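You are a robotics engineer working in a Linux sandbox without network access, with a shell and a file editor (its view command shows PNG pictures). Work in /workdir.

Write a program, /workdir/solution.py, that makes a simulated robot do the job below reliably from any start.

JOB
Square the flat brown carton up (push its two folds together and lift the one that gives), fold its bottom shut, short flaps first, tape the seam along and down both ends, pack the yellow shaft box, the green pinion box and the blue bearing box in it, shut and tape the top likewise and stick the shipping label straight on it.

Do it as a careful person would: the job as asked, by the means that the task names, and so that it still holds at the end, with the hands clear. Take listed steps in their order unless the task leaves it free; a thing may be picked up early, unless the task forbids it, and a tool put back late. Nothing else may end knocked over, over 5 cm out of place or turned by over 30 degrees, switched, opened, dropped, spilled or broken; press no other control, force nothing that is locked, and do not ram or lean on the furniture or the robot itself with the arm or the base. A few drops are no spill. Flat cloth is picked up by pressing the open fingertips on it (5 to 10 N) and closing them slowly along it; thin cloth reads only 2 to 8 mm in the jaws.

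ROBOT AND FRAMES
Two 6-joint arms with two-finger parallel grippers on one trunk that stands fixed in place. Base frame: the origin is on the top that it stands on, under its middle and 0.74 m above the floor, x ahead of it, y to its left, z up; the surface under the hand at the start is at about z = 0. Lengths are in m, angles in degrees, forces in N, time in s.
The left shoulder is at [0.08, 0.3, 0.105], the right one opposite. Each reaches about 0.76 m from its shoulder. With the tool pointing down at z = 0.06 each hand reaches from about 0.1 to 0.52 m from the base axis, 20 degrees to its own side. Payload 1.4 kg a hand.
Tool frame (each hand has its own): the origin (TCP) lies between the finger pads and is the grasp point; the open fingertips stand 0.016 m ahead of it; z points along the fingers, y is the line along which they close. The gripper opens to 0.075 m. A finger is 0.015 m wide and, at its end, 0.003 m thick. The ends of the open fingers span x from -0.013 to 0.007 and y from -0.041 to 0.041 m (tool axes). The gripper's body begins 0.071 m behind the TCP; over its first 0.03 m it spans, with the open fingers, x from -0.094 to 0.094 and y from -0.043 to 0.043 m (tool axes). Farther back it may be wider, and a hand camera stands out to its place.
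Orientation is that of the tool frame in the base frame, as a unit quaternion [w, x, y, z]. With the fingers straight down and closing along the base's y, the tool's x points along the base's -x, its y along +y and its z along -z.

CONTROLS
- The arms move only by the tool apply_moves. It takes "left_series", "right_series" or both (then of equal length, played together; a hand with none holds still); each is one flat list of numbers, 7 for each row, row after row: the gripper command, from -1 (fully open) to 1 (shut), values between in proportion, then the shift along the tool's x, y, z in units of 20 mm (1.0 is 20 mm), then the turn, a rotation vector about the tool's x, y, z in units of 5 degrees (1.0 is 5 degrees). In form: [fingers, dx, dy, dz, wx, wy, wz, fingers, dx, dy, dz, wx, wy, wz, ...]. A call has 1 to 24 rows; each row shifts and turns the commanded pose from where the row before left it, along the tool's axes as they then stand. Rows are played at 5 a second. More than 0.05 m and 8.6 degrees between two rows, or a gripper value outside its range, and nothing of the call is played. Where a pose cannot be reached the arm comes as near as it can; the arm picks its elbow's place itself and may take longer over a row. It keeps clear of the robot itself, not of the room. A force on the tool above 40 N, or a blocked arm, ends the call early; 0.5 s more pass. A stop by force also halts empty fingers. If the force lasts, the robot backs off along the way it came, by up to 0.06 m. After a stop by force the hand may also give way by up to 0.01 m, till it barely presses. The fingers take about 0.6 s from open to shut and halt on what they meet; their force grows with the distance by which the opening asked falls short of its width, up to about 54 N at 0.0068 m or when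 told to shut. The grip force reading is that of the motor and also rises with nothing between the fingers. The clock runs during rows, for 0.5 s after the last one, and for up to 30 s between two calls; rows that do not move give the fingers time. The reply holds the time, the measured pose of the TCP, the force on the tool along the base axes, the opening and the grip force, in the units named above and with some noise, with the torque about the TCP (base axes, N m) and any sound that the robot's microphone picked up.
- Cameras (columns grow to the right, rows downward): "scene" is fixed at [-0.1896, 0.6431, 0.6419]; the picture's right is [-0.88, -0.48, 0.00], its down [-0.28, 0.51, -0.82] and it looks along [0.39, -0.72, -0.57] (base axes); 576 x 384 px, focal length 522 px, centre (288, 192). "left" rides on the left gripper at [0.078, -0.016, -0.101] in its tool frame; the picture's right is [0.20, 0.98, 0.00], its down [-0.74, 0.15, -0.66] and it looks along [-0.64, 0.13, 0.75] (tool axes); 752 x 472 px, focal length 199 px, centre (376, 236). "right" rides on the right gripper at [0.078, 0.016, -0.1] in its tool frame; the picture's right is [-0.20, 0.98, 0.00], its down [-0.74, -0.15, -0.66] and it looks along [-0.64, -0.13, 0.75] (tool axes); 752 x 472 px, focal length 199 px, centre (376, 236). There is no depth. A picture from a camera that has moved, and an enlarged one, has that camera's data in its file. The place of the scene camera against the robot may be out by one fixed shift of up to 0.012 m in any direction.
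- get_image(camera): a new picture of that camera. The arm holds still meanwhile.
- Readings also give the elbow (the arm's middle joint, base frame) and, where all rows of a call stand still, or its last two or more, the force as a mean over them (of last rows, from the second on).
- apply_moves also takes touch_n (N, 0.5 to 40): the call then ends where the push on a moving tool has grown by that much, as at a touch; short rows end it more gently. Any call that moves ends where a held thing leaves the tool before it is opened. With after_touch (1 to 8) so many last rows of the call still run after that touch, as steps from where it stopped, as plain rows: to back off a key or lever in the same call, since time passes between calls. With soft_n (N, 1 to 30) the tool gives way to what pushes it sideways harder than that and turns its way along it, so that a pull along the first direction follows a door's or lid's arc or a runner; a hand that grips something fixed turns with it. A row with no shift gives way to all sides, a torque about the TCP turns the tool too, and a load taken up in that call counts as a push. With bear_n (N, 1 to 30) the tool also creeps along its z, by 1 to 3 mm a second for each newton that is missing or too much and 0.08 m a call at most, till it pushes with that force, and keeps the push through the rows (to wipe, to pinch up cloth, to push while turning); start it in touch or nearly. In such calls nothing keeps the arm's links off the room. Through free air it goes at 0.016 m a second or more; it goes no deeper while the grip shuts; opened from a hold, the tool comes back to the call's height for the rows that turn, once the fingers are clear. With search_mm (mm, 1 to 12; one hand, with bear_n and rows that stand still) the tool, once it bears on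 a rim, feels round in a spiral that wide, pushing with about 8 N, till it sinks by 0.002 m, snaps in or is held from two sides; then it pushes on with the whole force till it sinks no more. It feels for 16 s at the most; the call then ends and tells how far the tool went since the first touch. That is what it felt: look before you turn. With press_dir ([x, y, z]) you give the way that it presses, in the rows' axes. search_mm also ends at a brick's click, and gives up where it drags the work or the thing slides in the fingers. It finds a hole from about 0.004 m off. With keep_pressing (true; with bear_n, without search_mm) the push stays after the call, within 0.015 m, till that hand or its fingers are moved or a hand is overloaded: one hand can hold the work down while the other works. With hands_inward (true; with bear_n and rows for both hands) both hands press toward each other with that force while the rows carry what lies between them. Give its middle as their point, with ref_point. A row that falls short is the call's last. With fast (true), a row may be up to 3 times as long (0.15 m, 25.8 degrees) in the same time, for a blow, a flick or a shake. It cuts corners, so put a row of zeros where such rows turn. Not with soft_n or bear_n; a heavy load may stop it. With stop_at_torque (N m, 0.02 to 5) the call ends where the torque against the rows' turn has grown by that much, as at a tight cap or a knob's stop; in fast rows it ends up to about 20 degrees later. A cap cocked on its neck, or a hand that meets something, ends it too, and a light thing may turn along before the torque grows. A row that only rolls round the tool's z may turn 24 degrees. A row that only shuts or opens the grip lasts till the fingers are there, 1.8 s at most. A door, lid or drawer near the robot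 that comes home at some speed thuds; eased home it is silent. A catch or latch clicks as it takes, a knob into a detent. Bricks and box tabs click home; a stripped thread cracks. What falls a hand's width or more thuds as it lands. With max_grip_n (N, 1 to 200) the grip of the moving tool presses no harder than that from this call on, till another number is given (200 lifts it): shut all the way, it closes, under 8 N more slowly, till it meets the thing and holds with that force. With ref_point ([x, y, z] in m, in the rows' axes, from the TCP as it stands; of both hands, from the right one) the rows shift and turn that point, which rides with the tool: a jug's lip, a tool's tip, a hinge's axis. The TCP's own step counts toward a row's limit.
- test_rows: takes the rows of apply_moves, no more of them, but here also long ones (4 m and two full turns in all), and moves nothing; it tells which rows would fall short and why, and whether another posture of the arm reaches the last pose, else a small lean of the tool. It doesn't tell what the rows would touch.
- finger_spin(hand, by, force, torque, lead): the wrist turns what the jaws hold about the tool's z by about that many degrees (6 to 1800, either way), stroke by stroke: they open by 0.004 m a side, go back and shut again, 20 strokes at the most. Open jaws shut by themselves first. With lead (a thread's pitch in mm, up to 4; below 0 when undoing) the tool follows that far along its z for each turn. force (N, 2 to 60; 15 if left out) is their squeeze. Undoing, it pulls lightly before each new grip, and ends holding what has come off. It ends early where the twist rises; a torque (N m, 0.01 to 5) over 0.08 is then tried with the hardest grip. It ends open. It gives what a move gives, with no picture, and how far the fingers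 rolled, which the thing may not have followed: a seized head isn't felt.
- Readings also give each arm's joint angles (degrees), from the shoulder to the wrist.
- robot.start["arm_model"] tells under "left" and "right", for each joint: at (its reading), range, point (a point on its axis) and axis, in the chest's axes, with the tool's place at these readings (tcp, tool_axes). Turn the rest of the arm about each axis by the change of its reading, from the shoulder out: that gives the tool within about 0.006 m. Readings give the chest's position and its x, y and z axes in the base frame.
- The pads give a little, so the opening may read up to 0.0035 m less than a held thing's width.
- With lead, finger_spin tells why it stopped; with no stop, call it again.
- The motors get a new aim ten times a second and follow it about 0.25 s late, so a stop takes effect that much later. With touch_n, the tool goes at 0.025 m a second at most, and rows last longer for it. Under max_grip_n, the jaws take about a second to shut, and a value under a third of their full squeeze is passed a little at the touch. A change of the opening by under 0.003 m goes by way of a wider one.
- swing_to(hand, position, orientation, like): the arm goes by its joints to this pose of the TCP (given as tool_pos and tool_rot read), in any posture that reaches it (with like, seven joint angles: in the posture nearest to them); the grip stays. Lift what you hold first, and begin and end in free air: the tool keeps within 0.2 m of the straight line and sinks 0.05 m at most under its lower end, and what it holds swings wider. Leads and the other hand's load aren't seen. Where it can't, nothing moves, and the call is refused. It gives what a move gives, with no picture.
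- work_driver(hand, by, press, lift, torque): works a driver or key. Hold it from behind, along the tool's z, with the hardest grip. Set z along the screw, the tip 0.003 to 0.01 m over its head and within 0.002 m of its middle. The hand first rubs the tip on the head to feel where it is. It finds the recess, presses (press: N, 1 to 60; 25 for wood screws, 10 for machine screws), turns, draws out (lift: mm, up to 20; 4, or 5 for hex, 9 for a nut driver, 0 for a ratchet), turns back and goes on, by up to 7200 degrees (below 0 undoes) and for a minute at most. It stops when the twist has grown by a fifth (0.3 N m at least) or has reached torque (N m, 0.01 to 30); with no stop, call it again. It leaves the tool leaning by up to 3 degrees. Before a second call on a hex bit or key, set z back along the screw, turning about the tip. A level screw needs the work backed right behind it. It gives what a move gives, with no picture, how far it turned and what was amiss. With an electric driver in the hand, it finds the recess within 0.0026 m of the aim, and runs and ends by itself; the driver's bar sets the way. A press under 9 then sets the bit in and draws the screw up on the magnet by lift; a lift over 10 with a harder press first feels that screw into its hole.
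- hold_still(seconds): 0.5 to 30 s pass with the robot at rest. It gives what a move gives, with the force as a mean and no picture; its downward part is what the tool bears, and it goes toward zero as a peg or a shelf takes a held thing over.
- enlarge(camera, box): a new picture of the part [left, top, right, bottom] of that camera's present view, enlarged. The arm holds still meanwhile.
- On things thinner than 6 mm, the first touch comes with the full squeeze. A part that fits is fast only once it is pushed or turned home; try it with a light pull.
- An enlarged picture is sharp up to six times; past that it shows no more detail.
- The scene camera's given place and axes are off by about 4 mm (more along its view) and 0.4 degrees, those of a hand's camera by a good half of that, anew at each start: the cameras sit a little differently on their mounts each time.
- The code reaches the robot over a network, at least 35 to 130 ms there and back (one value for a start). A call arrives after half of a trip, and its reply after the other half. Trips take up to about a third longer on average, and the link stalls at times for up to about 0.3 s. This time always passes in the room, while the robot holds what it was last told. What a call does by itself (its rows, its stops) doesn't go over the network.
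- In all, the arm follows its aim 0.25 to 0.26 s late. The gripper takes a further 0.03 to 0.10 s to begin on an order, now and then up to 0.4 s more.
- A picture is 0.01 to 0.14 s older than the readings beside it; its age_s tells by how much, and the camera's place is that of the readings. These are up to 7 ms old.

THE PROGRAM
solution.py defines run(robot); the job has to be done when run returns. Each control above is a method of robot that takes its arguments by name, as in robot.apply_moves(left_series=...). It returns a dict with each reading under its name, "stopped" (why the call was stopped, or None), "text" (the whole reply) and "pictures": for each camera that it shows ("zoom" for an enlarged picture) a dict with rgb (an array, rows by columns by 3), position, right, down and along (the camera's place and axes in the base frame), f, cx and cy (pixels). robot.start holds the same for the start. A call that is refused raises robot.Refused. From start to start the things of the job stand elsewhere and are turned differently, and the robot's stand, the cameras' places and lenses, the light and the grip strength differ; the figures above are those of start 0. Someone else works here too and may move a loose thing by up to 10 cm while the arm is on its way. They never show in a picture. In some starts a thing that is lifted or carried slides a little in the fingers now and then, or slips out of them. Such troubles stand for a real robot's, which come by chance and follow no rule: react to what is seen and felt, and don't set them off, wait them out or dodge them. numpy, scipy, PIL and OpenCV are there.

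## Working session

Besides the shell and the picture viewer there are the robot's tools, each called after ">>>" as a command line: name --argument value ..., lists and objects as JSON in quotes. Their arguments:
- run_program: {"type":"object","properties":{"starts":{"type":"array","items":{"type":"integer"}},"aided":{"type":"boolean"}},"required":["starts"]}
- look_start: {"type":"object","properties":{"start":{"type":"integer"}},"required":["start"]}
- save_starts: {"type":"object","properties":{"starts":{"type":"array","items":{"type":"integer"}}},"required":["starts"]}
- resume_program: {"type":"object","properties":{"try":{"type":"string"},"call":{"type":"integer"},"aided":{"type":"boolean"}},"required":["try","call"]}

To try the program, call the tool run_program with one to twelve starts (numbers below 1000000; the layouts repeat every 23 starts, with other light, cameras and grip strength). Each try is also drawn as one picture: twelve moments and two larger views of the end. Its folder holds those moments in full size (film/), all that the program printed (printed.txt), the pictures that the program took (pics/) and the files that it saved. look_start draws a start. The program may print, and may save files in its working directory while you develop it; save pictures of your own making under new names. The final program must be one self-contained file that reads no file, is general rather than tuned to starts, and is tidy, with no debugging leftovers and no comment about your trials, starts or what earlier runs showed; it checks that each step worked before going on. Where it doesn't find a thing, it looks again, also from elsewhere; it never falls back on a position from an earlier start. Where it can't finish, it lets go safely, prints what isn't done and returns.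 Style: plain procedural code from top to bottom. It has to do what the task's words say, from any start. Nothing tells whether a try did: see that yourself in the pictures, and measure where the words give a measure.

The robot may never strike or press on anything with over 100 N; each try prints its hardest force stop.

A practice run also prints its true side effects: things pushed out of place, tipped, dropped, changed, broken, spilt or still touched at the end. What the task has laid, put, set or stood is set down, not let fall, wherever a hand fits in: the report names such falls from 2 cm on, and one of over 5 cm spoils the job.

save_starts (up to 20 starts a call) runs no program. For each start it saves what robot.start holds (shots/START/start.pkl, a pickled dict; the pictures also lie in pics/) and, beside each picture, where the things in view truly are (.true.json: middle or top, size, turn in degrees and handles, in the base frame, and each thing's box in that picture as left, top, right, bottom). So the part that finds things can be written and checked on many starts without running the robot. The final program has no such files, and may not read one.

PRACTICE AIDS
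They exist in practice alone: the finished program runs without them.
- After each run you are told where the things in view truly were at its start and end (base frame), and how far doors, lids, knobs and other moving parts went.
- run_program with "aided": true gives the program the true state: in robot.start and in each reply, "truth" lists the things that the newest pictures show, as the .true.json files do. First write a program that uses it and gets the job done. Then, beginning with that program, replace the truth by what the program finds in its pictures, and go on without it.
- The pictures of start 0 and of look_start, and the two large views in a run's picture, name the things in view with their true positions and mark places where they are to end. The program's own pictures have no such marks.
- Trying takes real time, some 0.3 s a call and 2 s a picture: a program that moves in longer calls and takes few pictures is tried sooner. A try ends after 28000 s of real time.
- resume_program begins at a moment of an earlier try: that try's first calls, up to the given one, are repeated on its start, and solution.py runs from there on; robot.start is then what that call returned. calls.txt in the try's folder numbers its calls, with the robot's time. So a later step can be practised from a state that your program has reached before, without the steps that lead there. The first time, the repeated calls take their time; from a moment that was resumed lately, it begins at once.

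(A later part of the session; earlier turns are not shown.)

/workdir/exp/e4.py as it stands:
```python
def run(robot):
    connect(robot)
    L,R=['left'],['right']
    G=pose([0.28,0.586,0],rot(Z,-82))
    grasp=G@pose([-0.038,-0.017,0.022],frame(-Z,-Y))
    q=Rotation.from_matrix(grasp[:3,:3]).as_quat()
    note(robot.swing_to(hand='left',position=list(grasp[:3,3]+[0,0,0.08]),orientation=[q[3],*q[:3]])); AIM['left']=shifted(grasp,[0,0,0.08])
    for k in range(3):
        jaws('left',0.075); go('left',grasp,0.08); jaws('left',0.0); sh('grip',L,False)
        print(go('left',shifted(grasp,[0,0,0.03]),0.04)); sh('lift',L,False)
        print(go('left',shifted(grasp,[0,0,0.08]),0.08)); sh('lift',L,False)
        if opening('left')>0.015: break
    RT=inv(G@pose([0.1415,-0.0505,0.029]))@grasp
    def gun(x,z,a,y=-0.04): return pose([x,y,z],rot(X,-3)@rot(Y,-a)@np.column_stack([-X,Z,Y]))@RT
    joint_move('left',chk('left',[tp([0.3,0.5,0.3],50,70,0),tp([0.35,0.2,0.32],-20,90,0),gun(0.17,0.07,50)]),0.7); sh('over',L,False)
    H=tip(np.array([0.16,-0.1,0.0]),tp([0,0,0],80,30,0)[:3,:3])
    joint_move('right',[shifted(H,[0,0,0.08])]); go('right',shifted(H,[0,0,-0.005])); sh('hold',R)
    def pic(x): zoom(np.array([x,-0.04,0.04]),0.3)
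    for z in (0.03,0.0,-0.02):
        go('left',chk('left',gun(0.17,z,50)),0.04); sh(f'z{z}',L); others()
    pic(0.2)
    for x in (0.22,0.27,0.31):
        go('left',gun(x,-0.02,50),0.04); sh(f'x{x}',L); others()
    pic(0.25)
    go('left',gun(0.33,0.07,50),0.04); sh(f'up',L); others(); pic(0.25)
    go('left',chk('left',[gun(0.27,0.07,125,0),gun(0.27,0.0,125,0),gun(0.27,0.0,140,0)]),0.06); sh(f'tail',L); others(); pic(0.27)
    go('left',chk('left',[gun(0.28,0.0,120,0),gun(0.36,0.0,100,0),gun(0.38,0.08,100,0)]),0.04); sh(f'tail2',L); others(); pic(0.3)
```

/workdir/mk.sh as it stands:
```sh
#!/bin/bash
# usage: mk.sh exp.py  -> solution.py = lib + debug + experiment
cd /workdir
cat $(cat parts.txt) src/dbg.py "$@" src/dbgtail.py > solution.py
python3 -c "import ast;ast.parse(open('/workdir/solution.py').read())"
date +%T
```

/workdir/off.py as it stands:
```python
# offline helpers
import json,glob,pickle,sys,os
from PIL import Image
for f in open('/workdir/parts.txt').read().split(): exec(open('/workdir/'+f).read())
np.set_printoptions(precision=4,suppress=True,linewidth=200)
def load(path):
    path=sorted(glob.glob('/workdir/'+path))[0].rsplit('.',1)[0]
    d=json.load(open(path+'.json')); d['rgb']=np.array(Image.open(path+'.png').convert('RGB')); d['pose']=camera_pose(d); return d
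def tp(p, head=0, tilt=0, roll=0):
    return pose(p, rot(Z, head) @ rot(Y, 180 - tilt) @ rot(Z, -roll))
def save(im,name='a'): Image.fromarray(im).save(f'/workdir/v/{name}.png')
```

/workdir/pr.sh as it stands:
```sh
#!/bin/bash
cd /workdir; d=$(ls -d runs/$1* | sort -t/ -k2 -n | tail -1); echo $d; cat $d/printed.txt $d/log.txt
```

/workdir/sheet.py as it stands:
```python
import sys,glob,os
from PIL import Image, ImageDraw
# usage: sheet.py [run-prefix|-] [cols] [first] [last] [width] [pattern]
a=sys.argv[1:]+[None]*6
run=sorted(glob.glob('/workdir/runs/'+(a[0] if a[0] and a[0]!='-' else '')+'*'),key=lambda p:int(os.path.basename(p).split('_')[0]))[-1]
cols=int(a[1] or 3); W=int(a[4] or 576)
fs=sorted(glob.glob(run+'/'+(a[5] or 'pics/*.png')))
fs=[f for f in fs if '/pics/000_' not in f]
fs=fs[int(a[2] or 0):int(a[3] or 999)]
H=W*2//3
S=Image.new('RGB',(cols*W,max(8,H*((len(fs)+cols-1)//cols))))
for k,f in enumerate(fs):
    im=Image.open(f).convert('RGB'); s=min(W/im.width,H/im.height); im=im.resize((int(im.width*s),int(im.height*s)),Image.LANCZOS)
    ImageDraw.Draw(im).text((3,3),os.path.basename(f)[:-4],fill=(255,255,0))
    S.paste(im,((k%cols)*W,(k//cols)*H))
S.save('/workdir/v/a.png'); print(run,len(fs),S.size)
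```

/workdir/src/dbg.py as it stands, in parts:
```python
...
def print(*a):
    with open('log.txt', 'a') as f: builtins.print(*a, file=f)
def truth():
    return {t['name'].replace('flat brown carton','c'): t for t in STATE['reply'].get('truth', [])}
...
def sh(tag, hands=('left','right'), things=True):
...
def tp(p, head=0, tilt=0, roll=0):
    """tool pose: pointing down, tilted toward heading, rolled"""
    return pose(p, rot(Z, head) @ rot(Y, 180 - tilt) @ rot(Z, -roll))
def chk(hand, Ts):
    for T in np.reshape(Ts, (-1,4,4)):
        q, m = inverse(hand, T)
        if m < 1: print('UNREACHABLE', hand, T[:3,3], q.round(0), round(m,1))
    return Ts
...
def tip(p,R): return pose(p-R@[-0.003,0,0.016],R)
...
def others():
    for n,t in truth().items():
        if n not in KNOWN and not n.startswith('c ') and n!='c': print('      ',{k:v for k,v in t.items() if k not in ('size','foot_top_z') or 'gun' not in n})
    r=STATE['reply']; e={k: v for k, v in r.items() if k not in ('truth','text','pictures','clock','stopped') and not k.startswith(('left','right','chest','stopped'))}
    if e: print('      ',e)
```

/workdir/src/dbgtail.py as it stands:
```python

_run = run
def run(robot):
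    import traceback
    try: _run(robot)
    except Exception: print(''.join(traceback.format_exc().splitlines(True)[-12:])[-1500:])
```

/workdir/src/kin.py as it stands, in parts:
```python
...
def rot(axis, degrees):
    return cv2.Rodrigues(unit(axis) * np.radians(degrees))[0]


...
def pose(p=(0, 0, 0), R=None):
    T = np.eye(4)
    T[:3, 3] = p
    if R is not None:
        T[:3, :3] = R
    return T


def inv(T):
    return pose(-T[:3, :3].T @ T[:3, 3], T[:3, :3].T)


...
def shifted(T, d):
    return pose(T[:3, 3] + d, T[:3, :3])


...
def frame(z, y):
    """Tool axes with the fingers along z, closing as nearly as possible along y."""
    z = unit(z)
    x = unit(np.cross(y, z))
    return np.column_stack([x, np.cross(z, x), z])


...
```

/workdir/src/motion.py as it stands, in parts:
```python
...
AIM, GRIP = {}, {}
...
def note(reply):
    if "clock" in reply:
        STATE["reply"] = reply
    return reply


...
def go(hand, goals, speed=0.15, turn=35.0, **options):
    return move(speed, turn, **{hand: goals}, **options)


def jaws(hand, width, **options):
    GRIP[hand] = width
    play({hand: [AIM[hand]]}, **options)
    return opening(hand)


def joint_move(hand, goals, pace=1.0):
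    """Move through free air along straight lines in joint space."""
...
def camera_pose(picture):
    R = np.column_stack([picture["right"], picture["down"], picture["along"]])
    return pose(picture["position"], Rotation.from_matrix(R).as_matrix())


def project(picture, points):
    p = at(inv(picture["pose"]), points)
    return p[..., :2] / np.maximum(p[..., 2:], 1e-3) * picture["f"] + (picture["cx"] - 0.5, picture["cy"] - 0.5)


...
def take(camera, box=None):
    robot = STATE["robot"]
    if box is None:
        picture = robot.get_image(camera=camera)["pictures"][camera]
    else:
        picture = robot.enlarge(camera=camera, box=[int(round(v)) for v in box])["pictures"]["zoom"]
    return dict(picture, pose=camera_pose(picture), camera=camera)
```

View /workdir/v/a.png

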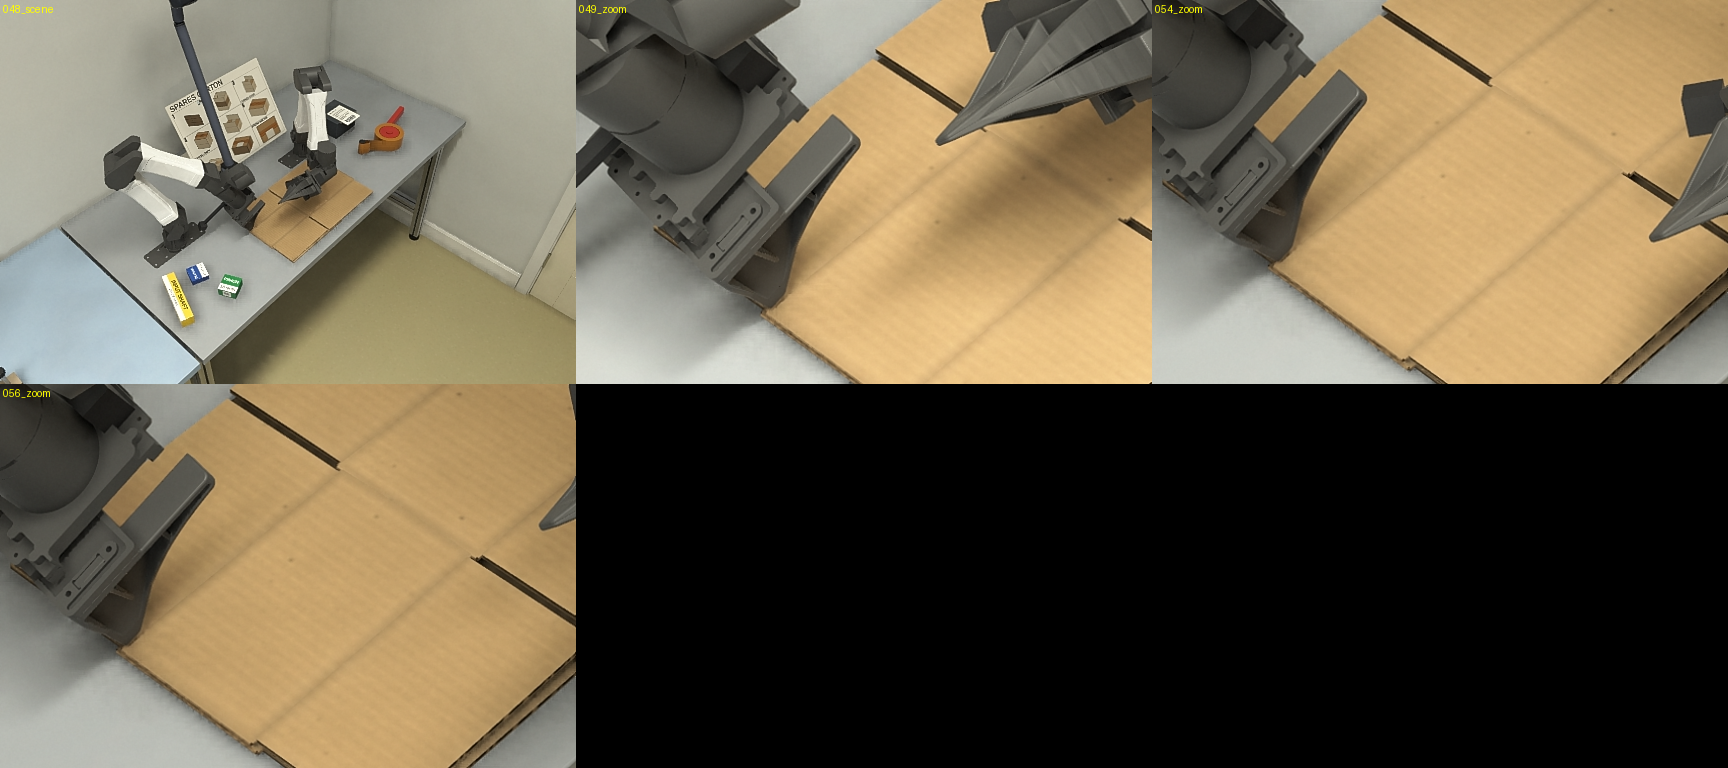

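```bash
cd /workdir && python3 - <<'EOF'
s=open('exp/e4.py').read()
a=s.index("    G=pose([0.28"); b=s.index("    H=tip(")
s=s[:a]+'''    G=pose([0.28,0.586,0],rot(Z,-82))
    HOLD=pose([-0.038,-0.017,0.022],frame(-Z,-Y))
    RT=inv(pose([0.1415,-0.0505,0.029]))@HOLD
    def gun(x,z,a,y=-0.04): return pose([x,y,z],rot(X,-3)@rot(Y,-a)@np.column_stack([-X,Z,Y]))@RT
    for k in range(3):
        grasp=G@HOLD
        q=Rotation.from_matrix(grasp[:3,:3]).as_quat()
        jaws('left',0.075)
        note(robot.swing_to(hand='left',position=list(grasp[:3,3]+[0,0,0.1]),orientation=[q[3],*q[:3]])); AIM['left']=shifted(grasp,[0,0,0.1])
        take('left'); t=truth()['red tape gun']; print(t); G=pose([*t['centre'][:2],0],rot(Z,t['yaw'])); grasp=G@HOLD
        go('left',[shifted(grasp,[0,0,0.1]),grasp],0.08); jaws('left',0.0); sh('grip',L,False)
        why=go('left',shifted(grasp,[0,0,0.08]),0.08) or joint_move('left',chk('left',[tp([0.3,0.5,0.3],50,70,0),tp([0.35,0.2,0.32],-20,90,0),gun(0.17,0.07,50)]),0.7)
        print(why); sh('over',L,False); others()
        if not why: break
'''+s[b:]
a=s.index("    go('left',chk('left',[gun(0.27,0.07,125")
s=s[:a]
open('exp/e4.py','w').write(s)
EOF
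./mk.sh exp/e4.py
```

```text
22:59:04
```

>>> resume_program --try "011_start19" --call 19 --aided true

```text
start 19: the program ran to its end; ended at 79 s after 28 calls; force stops 1, the hardest at 40 N; side effects: spares carton left top is still touched; spares gun is still touched; picture: runs/015_start19/film.png
truly, at the start (base frame, m): yellow shaft box middle [0.195, -0.24, 0.017], turned -66.0 degrees; flat brown carton inside top [0.28, 0.105, 0.089], turned 90.0 degrees; green pinion box middle [0.312, -0.3, 0.015], turned 25.0 degrees; shipping label middle [0.092, 0.5, 0.075], turned 90.0 degrees; flat brown carton back bottom flap middle [0.329, 0.275, 0.012], turned to 0.0 degrees (shut 90.0, open 0.0); flat brown carton back wall middle [0.235, 0.275, 0.012], turned to 178.0 degrees (shut 90.0, open 0.0); flat brown carton front bottom flap middle [0.329, 0.105, 0.002], turned to 0.0 degrees (shut 90.0, open 0.0); flat brown carton left bottom flap middle [0.325, 0.07, 0.009], turned to 0.0 degrees (shut 90.0, open 0.0); flat brown carton back top flap middle [0.141, 0.275, 0.012], turned to 0.0 degrees (shut 90.0, open 0.0); flat brown carton left wall middle [0.235, 0.07, 0.009], turned to 2.0 degrees (shut 90.0, open 0.0); red tape gun middle [0.28, 0.586, 0.029], turned -82.0 degrees; flat brown carton left top flap middle [0.145, 0.07, 0.009], turned to 0.0 degrees (shut 90.0, open 0.0); label feeder middle [0.059, 0.5, 0.038], turned 90.0 degrees
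truly, at the end (base frame, m): flat brown carton middle [0.245, 0.0, 0.002], turned 90.0 degrees; yellow shaft box middle [0.235, -0.429, 0.017], turned -20.0 degrees; green pinion box middle [0.312, -0.3, 0.015], turned 25.0 degrees; blue bearing box middle [0.205, -0.332, 0.01], turned 160.0 degrees; shipping label middle [0.092, 0.5, 0.075], turned 90.0 degrees; red tape gun middle [0.395, -0.025, 0.167], turned 180.0 degrees; flat brown carton left top flap middle [0.155, -0.034, 0.008], turned to 0.3 degrees (shut 90.0, open 0.0); flat brown carton left wall middle [0.245, -0.035, 0.009], turned to 2.0 degrees (shut 90.0, open 0.0); flat brown carton front top flap middle [0.151, 0.001, 0.002], turned to -0.0 degrees (shut 90.0, open 0.0); flat brown carton left bottom flap middle [0.334, -0.035, 0.008], turned to 0.3 degrees (shut 90.0, open 0.0); flat brown carton front bottom flap middle [0.339, 0.0, 0.002], turned to 0.0 degrees (shut 90.0, open 0.0); flat brown carton back bottom flap middle [0.34, 0.17, 0.012], turned to 0.0 degrees (shut 90.0, open 0.0); flat brown carton back top flap middle [0.152, 0.171, 0.012], turned to 0.0 degrees (shut 90.0, open 0.0); flat brown carton back wall middle [0.246, 0.17, 0.012], turned to 178.0 degrees (shut 90.0, open 0.0); leaflet middle [-0.159, 0.14, 0.133], turned 90.0 degrees
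truly, parts that move: flat brown carton back bottom flap turns from 90 (shut) to 0 (open) degrees: 0 at the start, 0 to 0 on the way, 0 at the end; flat brown carton back wall turns from 90 (shut) to 0 (open) degrees: 178 at the start, 178 to 178 on the way, 178 at the end; flat brown carton front bottom flap turns from 90 (shut) to 0 (open) degrees: 0 at the start, 0 to 0 on the way, 0 at the end; flat brown carton left bottom flap turns from 90 (shut) to 0 (open) degrees: 0 at the start, 0 to 0.3 on the way, 0.3 at the end; flat brown carton back top flap turns from 90 (shut) to 0 (open) degrees: 0 at the start, 0 to 0 on the way, 0 at the end; flat brown carton left wall turns from 90 (shut) to 0 (open) degrees: 2 at the start, 2 to 2 on the way, 2 at the end; flat brown carton left top flap turns from 90 (shut) to 0 (open) degrees: 0 at the start, 0 to 0.4 on the way, 0.3 at the end; flat brown carton front top flap turns from 90 (shut) to 0 (open) degrees: 0 at the start, -0.1 to 0.1 on the way, -0 at the end
```

```bash
cd /workdir && ./pr.sh | cut -c1-260; python3 sheet.py - 2 0 12 576
```

```text
runs/015_start19
{'name': 'red tape gun', 'centre': [0.28, 0.586, 0.029], 'size': [0.307, 0.125, 0.058], 'yaw': -82.0, 'tilt': 0, 'foot_top_z': [0.0, 0.058], 'handles': [[0.25, 0.676, 0.029]]}
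[40s/12] grip: l [0.255 0.619 0.023] e[-2.5 -2.   1.2] 0.4d F[-0.6 -0.8  0. ] w0.0220
stopped in row 10 (left hand): the held thing left the tool; the commanded pose is now the measured one
[44s/18] over: l [0.302 0.576 0.2  ] e[0. 0. 0.] 0.0d F[-2.5 -0.9 -3.9] w0.0000 STOP row 10 (left hand): the.. left the tool; the comma
       {'name': 'red tape gun', 'centre': [0.277, 0.593, 0.029], 'yaw': -95.0, 'tilt': 0, 'handles': [[0.268, 0.688, 0.029]]}
{'name': 'red tape gun', 'centre': [0.277, 0.593, 0.029], 'size': [0.307, 0.125, 0.058], 'yaw': -95.0, 'tilt': 0, 'foot_top_z': [0.0, 0.058], 'handles': [[0.268, 0.688, 0.029]]}
[50s/26] grip: l [0.262 0.632 0.023] e[-1.  -0.1  1.3] 0.1d F[-0.   0.8  0.8] w0.0220
None
[61s/53] over: l [ 0.261 -0.038  0.21 ] e[  1.4   0.9 -18.8] 2.8d F[-2.5  1.4 -4.1] w0.0220
       {'name': 'red tape gun', 'centre': [0.237, -0.027, 0.192], 'yaw': -176.0, 'tilt': 91, 'handles': [[0.314, -0.022, 0.247]]}
[66s/65] hold: r [ 0.16  -0.107  0.028] e[0. 0. 0.] 0.0d F[-1.9 -0.3  0.4] w0.0750 STOP row 3 (right hand): the..he tool passed its limit  | BW=178 LW=2 [0.245, 0.0, 0.002] 90.0 0
[67s/69] z0.03: l [ 0.26  -0.036  0.175] e[ -0.2   2.5 -13.8] 3.6d F[-0.4 -0.4  4.4] w0.0220 | BW=178 LW=2 [0.245, 0.0, 0.002] 90.0 0
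       {'name': 'red tape gun', 'centre': [0.234, -0.026, 0.158], 'yaw': -176.0, 'tilt': 91, 'handles': [[0.313, -0.021, 0.212]]}
       {'stops so far': '1, the hardest at 40 N'}
[69s/73] z0.0: l [ 0.259 -0.038  0.172] e[-0.3  0.6 12.5] 4.0d F[ 0.1 -0.3 10.8] w0.0220 | BW=178 LW=2 [0.245, 0.0, 0.002] 90.0 0
       {'name': 'red tape gun', 'centre': [0.236, -0.028, 0.156], 'yaw': -174.0, 'tilt': 94, 'handles': [[0.315, -0.021, 0.207]]}
       {'stops so far': '1, the hardest at 40 N'}
[70s/76] z-0.02: l [ 0.263 -0.04   0.166] e[ 3.  -1.1 26.9] 5.5d F[ 2.6  0.7 13.5] w0.0226 | BW=178 LW=2 [0.245, 0.0, 0.002] 90.0 0
       {'name': 'red tape gun', 'centre': [0.24, -0.03, 0.153], 'yaw': -174.0, 'tilt': 94, 'handles': [[0.323, -0.022, 0.2]]}
       {'stops so far': '1, the hardest at 40 N'}
[72s/83] x0.22: l [ 0.304 -0.038  0.14 ] e[-5.8  1.   1.1] 12.6d F[-2.2 -0.4 11.2] w0.0232 | BW=178 LW=2 [0.245, 0.0, 0.002] 90.0 0
       {'name': 'red tape gun', 'centre': [0.278, -0.028, 0.135], 'yaw': -178.0, 'tilt': 89, 'handles': [[0.368, -0.025, 0.166]]}
       {'stops so far': '1, the hardest at 40 N'}
[74s/88] x0.27: l [ 0.347 -0.035  0.133] e[-12.4   3.7  -6.2] 15.3d F[-2.7  0.4  9.6] w0.0232 | BW=178 LW=2 [0.245, 0.0, 0.002] 90.0 0
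       {'name': 'red tape gun', 'centre': [0.321, -0.024, 0.131], 'yaw': 180.0, 'tilt': 88, 'handles': [[0.412, -0.024, 0.157]]}
       {'stops so far': '1, the hardest at 40 N'}
[76s/92] x0.31: l [ 0.387 -0.036  0.132] e[-12.8   3.1  -7.6] 15.5d F[-3.  -0.2  8.5] w0.0232 | BW=178 LW=2 [0.245, 0.0, 0.002] 90.0 0
       {'name': 'red tape gun', 'centre': [0.36, -0.025, 0.13], 'yaw': 179.0, 'tilt': 88, 'handles': [[0.452, -0.025, 0.156]]}
       {'stops so far': '1, the hardest at 40 N'}
[79s/102] up: l [ 0.42  -0.037  0.182] e[  0.5   2.1 -46.7] 5.4d F[-0.3 -0.2 -5.6] w0.0220 | BW=178 LW=2 [0.245, 0.0, 0.002] 90.0 0
       {'name': 'red tape gun', 'centre': [0.395, -0.025, 0.167], 'yaw': 180.0, 'tilt': 88, 'handles': [[0.475, -0.025, 0.218]]}
       {'stops so far': '1, the hardest at 40 N'}
/workdir/runs/015_start19 6 (1152, 1152)
```

View /workdir/v/a.png

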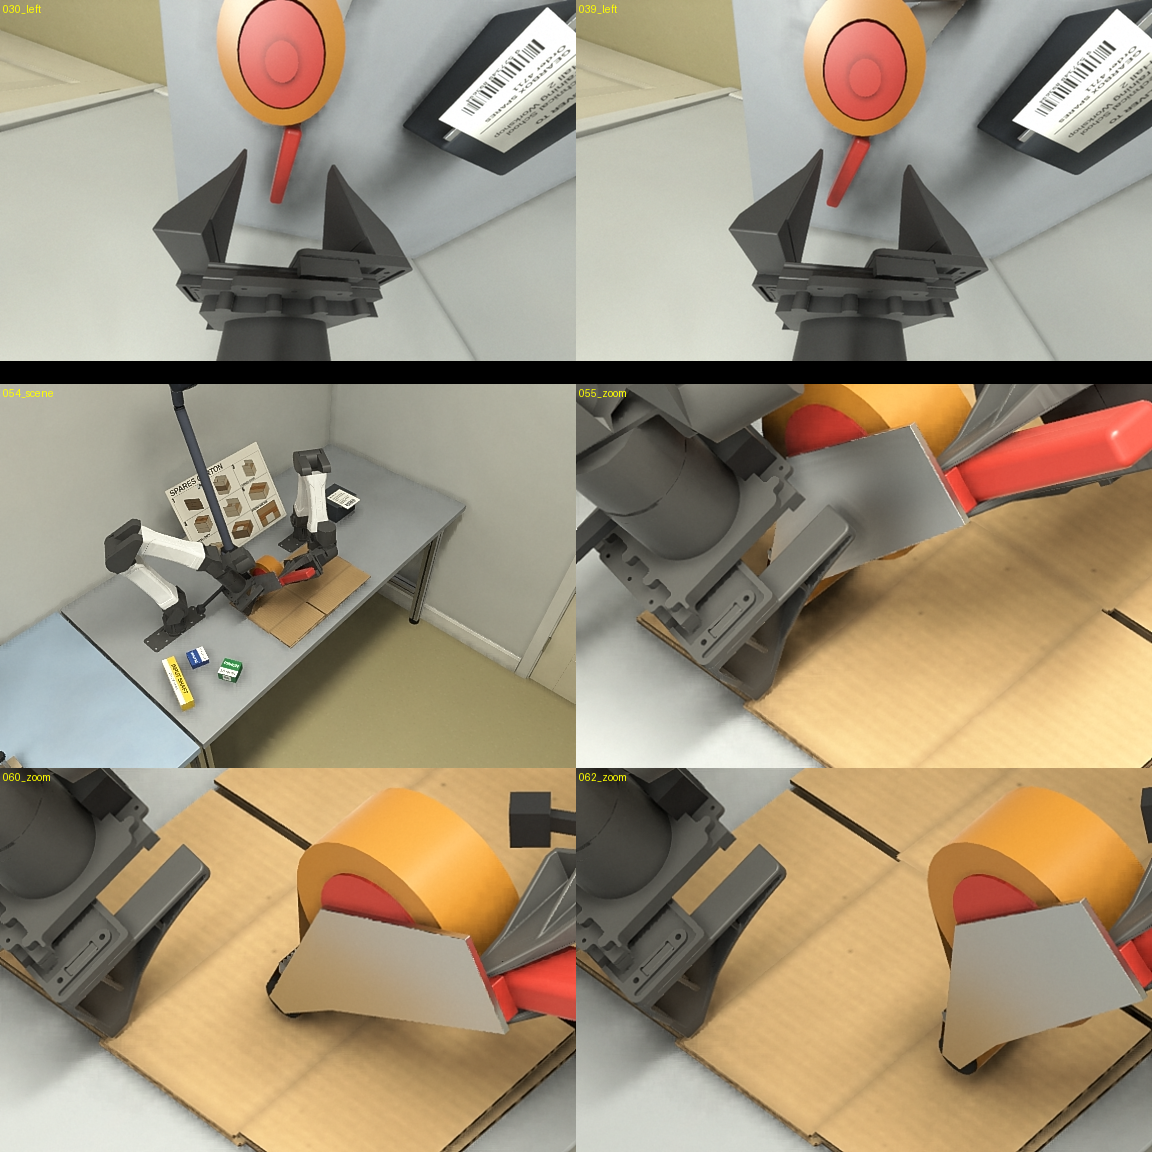

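```bash
cd /workdir
cat > src/kin.py <<'EOF'
import re

import cv2
import numpy as np
from scipy.optimize import least_squares
from scipy.spatial.transform import Rotation

X, Y, Z = np.eye(3)
SIDE = {"left": 1.0, "right": -1.0}
OTHER = {"left": "right", "right": "left"}


class Trouble(Exception):
    """A step did not work."""


# ---------------------------------------------------------------- poses

def unit(v):
    v = np.asarray(v, float)
    return v / np.maximum(np.linalg.norm(v, axis=-1, keepdims=True), 1e-12)


def rot(axis, degrees):
    """Rotation matrix, or one for each of several angles."""
    x, y, z = unit(axis)
    skew = np.array([[0, -z, y], [z, 0, -x], [-y, x, 0]])
    angle = np.radians(np.asarray(degrees, float))[..., None, None]
    return np.eye(3) + np.sin(angle) * skew + (1 - np.cos(angle)) * (skew @ skew)


def rotvec(R):
    return Rotation.from_matrix(R).as_rotvec()


def turned_by(vector):
    return cv2.Rodrigues(np.asarray(vector, float))[0]


def pose(p=(0, 0, 0), R=np.eye(3)):
    p = np.asarray(p, float)
    T = np.zeros(np.broadcast_shapes(p.shape[:-1], R.shape[:-2]) + (4, 4))
    T[..., :3, :3], T[..., :3, 3], T[..., 3, 3] = R, p, 1
    return T


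def inv(T):
    return pose(-T[:3, :3].T @ T[:3, 3], T[:3, :3].T)


def at(T, points):
    return np.asarray(points, float) @ T[:3, :3].T + T[:3, 3]


def shifted(T, d):
    return pose(T[..., :3, 3] + d, T[..., :3, :3])


def about(point, axis, degrees):
    R = rot(axis, degrees)
    return pose(point - R @ point, R)


def frame(z, y):
    """Axes with z as given and y as nearly as possible as given."""
    z = unit(z)
    x = unit(np.cross(y, z))
    return np.stack([x, np.cross(z, x), z], -1)


def blend(A, B, s):
    return pose(A[:3, 3] + s * (B[:3, 3] - A[:3, 3]), A[:3, :3] @ turned_by(s * rotvec(A[:3, :3].T @ B[:3, :3])))


def gap(A, B):
    """Distance (m) and angle (degrees) between two poses."""
    c = (np.trace(A[:3, :3].T @ B[:3, :3]) - 1) / 2
    return np.linalg.norm(A[:3, 3] - B[:3, 3]), np.degrees(np.arccos(np.clip(c, -1, 1)))


def sin(degrees):
    return np.sin(np.radians(degrees))


def cos(degrees):
    return np.cos(np.radians(degrees))


def heading(degrees):
    return np.stack([cos(degrees), sin(degrees), np.zeros_like(degrees, float)], -1)


def bearing(v):
    return np.degrees(np.arctan2(v[1], v[0]))


def wrap(degrees, period=360.0):
    return (degrees + period / 2) % period - period / 2


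def flat_pose(x, y, yaw, z=0.0):
    return pose((x, y, z), rot(Z, yaw))


def pointing(toward, tilt, roll):
    """Tool axes: fingers down, then tilted toward a heading, then rolled."""
    return rot(Z, toward) @ rot(Y, 180 - np.asarray(tilt)) @ rot(Z, -np.asarray(roll))


def grid(*values):
    return [v.ravel() for v in np.meshgrid(*values, indexing="ij")]


# ---------------------------------------------------------------- arm kinematics

UPPER_ARM, FOREARM, WRIST = 0.264, np.array([0.245, 0.06]), 0.074
TCP_FROM_WRIST = np.array([0.044, 0.0, 0.1663])


def arm_base(hand):
    return np.array([0.06, 0.3 * SIDE[hand], 0.105])


def joint_limits(hand):
    yaw = (-173, 148) if hand == "left" else (-148, 173)
    return np.array([yaw, (-88, 118), (2, 175), (-88, 88), (-88, 88), (-118, 118)], float).T


def forward(hand, q):
    """Tool pose, and the shoulder, elbow and two wrist points, at joint angles q."""
    q = np.moveaxis(np.asarray(q, float), -1, 0)
    R = rot(Z, q[0])
    shoulder = arm_base(hand) + 0.02 * R[..., 0]
    elbow = shoulder + UPPER_ARM * (R @ rot(Y, q[1]))[..., 2]
    wrist = elbow + R @ rot(Y, q[1] + q[2]) @ [-FOREARM[1], 0, FOREARM[0]]
    R = R @ rot(Y, q[1] + q[2] + q[3])
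    centre = wrist + WRIST * R[..., 2]
    R = R @ rot(X, -q[4]) @ rot(Z, -q[5])
    return pose(centre + R @ TCP_FROM_WRIST, R), (shoulder, elbow, wrist, centre)


def inverse(hand, T):
    """Joint angles for a tool pose, and the degrees left to the nearest limit (below 0: out of reach)."""
    T = np.asarray(T)
    x, y, z = (T[..., :3, k] for k in range(3))
    w = T[..., :3, 3] - T[..., :3, :3] @ TCP_FROM_WRIST - arm_base(hand)
    yaw, out = np.degrees(np.arctan2(w[..., 1], w[..., 0])), np.hypot(w[..., 0], w[..., 1])
    pitch = (np.degrees(np.arctan2(np.sum(z * heading(yaw), -1), z[..., 2])) + 45) % 360 - 45
    swing = np.degrees(np.arcsin(np.clip(np.sum(z * heading(yaw + 90), -1), -1, 1)))
    unrolled = cos(pitch)[..., None] * heading(yaw) - sin(pitch)[..., None] * Z
    roll = np.degrees(np.arctan2(np.sum(unrolled * y, -1), np.sum(unrolled * x, -1)))
    r, h = out - 0.02 - WRIST * sin(pitch), w[..., 2] - WRIST * cos(pitch)
    fore = np.hypot(*FOREARM)
    stretch = (r ** 2 + h ** 2 - UPPER_ARM ** 2 - fore ** 2) / (2 * UPPER_ARM * fore)
    bend = np.degrees(np.arccos(np.clip(stretch, -1, 1)))
    lift = np.degrees(np.arctan2(r, h) - np.arctan2(fore * sin(bend), UPPER_ARM + fore * cos(bend)))
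    elbow = bend + np.degrees(np.arctan2(FOREARM[1], FOREARM[0]))
    q = np.stack([yaw, lift, elbow, pitch - lift - elbow, swing, roll], -1)
    low, high = joint_limits(hand)
    return q, np.minimum.reduce([np.min(q - low, -1), np.min(high - q, -1), (0.99 - stretch) * 100, (out - 0.05) * 300])
EOF
cat > src/shapes.py <<'EOF'


# ---------------------------------------------------------------- shapes: balls for the robot, blocks for the rest

TIP = np.array([-0.003, 0.0, 0.016])
MAST = np.array([(-0.26 * z, 0, z, 0.055 if z < 0.1 else 0.03) for z in np.arange(0.02, 0.7, 0.04)])


def string_of(a, b, radius, count):
    points = np.linspace(a, b, count, axis=-2)
    return np.concatenate([points, np.full_like(points[..., :1], radius)], -1)


def finger_balls(width):
    """Balls (x, y, z, radius) that fill the fingers, in the tool's frame."""
    balls = []
    for z, back in ((0.013, -0.010), (0.003, -0.016), (-0.009, -0.024), (-0.022, -0.032), (-0.037, -0.045), (-0.056, -0.084)):
        radius = 0.0015 + 0.15 * (0.016 - z)
        front = 0.005 - radius
        for y in (width / 2 + radius, -width / 2 - radius):
            balls.append(string_of((front, y, z), (back, y, z), radius, 2 + int((front - back) / 0.022)))
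    return np.vstack(balls)


def palm_balls(hand):
    """Balls that fill the gripper's body and its camera, in the tool's frame."""
    camera = np.array([0.086, -0.017 * SIDE[hand], -0.11])
    parts = [string_of((-0.044, 0, -0.11), (-0.044, 0, -0.175), 0.032, 3),
             string_of((0, 0, -0.122), camera, 0.008, 6)[:-1], [(*camera, 0.014)]]
    return np.vstack(parts + [string_of((x, -0.032, -0.08), (x, 0.032, -0.08), 0.016, 3) for x in (-0.076, -0.044, -0.012)])


def arm_balls(hand, q, gripper):
    """The given balls of the gripper followed by the arm's, in the base frame."""
    T, (shoulder, elbow, wrist, centre) = forward(hand, q)
    across = heading(np.asarray(q, float)[..., 0] + 90)
    outward = np.cross(centre - wrist, across) / WRIST
    up = np.cross(unit(wrist - elbow), across)
    points = gripper[:, :3] @ np.swapaxes(T[..., :3, :3], -1, -2) + T[..., None, :3, 3]
    return np.concatenate([np.concatenate([points, np.broadcast_to(gripper[:, 3:], points[..., :1].shape)], -1),
                           string_of(centre + 0.035 * outward, centre + 0.066 * outward, 0.034, 2),
                           string_of(wrist, (wrist + centre) / 2 + 0.015 * outward, 0.043, 2),
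                           string_of(elbow + 0.045 * up + 0.22 * (wrist - elbow), wrist, 0.036, 6),
                           string_of(elbow, elbow, 0.05, 1), string_of(elbow, shoulder, 0.038, 7)], -2)


def block(T, size):
    return T, np.asarray(size, float) / 2


def off_blocks(balls, blocks):
    """The least distance between a set of balls (or each of many sets) and some blocks."""
    least = np.full(balls.shape[:-2], 1.0)
    for T, half in blocks:
        beyond = np.abs((balls[..., :3] - T[:3, 3]) @ T[:3, :3]) - half
        x, y, z = beyond[..., 0], beyond[..., 1], beyond[..., 2]
        outside = np.sqrt(np.maximum(x, 0) ** 2 + np.maximum(y, 0) ** 2 + np.maximum(z, 0) ** 2)
        least = np.minimum(least, np.min(outside + np.minimum(np.maximum(np.maximum(x, y), z), 0) - balls[..., 3], -1))
    return least


def off_balls(balls, others):
    squares = (np.sum(balls[..., :3] ** 2, -1)[..., :, None] + np.sum(others[..., :3] ** 2, -1)[..., None, :]
               - 2 * balls[..., :3] @ np.swapaxes(others[..., :3], -1, -2))
    return np.min(np.sqrt(np.maximum(squares, 0)) - balls[..., :, None, 3] - others[..., None, :, 3], (-1, -2))


def off_table(balls):
    return np.min(balls[..., 2] - balls[..., 3], -1)


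# ---------------------------------------------------------------- the carton
# Its frame lies in its middle: x along the long walls, z from the bottom to the top. Walls and flaps are
# numbered round z, beginning with the short wall at +x. A flap is open at 0 degrees and shut at 90.

LENGTH, WIDTH, HEIGHT, CARD, FLAP = 0.24, 0.17, 0.102, 0.004, 0.086


def carton_walls(corner):
    """For each wall its frame (x outward, z toward the top), length and height, at a corner angle (90 is square)."""
    slant = heading(-corner) * WIDTH / 2
    walls = []
    for k, (middle, outward) in enumerate(((X * LENGTH / 2, 90 - corner), (-slant, 90), (-X * LENGTH / 2, 270 - corner), (slant, 270))):
        T = pose(middle + heading(outward) * CARD / 2, rot(Z, outward))
        walls.append((T, LENGTH, HEIGHT) if k % 2 else (T, WIDTH, HEIGHT - 2 * CARD))
    return walls


def carton_blocks(K, corner=90.0, bottom=(0, 0, 0, 0), top=(0, 0, 0, 0)):
    """The four walls, the four bottom flaps and the four top flaps."""
    walls = carton_walls(corner)
    blocks = [block(K @ T, (CARD, length, height)) for T, length, height in walls]
    for end, angles in ((-1, bottom), (1, top)):
        for (T, length, height), angle in zip(walls, angles):
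            hinge = K @ T @ pose(end * height / 2 * Z, rot(Y, -end * angle))
            blocks.append(block(hinge @ pose(end * FLAP / 2 * Z), (CARD, length - 0.006, FLAP)))
    return blocks
EOF
cat > t.py <<'EOF'
exec(open('off.py').read())
import time
q=np.random.uniform(*joint_limits('left'),(2000,6)); T=forward('left',q)[0]; q2,m=inverse('left',T); ok=m>0
print(ok.mean(), np.median(np.abs(q-q2)[ok].max(1)), np.mean(np.abs(q-q2)[ok].max(1)<1e-6))
g=np.vstack([finger_balls(.07),palm_balls('left')]); t=time.time(); b=arm_balls('left',q,g); print(b.shape,time.time()-t)
t=time.time(); off_blocks(b,carton_blocks(pose())); print(time.time()-t)
t=time.time(); off_balls(b,b[0]); print(time.time()-t)
t=time.time(); [inverse('left',T[0]) for i in range(100)]; print(time.time()-t)
# mast overlay
ims=[]
for s in (0,1,19,5):
    st=pickle.load(open(f'shots/{s}/start.pkl','rb')); p=st['pictures']['scene']; p=dict(p,pose=camera_pose(p)); im=np.ascontiguousarray(p['rgb'])
    for b in MAST:
        u,v=project(p,b[:3]); r=b[3]*p['f']/at(inv(p['pose']),b[:3])[2]; cv2.circle(im,(int(u),int(v)),int(r),(255,255,0),1)
    ims.append(im)
save(np.vstack([np.hstack(ims[:2]),np.hstack(ims[2:])]))
EOF
sed -i '/^class Trouble/,+3d' src/motion.py; python3 t.py
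```

```text
0.6965 2.842170943040401e-14 0.9203158650394831
(2000, 72, 4) 0.009705066680908203
0.06976819038391113
0.29937005043029785
0.009604692459106445
```

View /workdir/v/a.png

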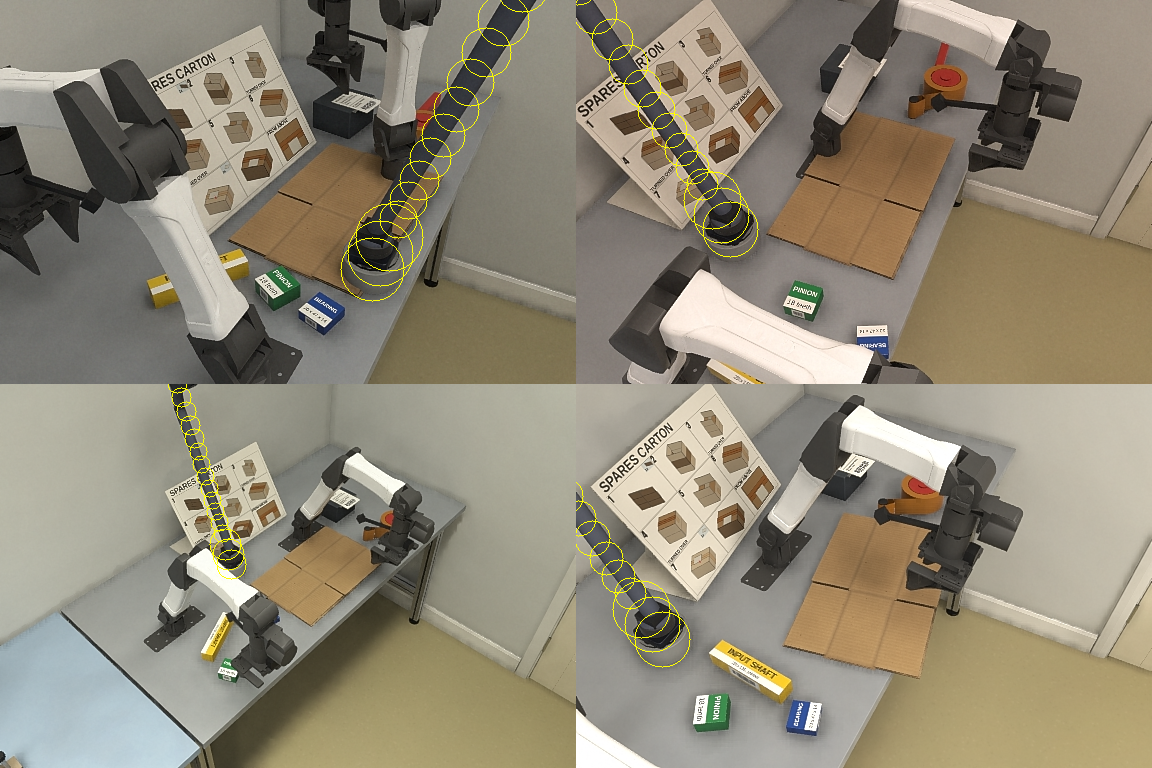

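```bash
cd /workdir && cat > solution.py <<'EOF'
import time
def run(robot):
    t=time.time()
    print(time.strftime('%T'))
    robot.hold_still(seconds=20)
    print(time.strftime('%T'), time.time()-t)
EOF
```

```text
(no output)
```

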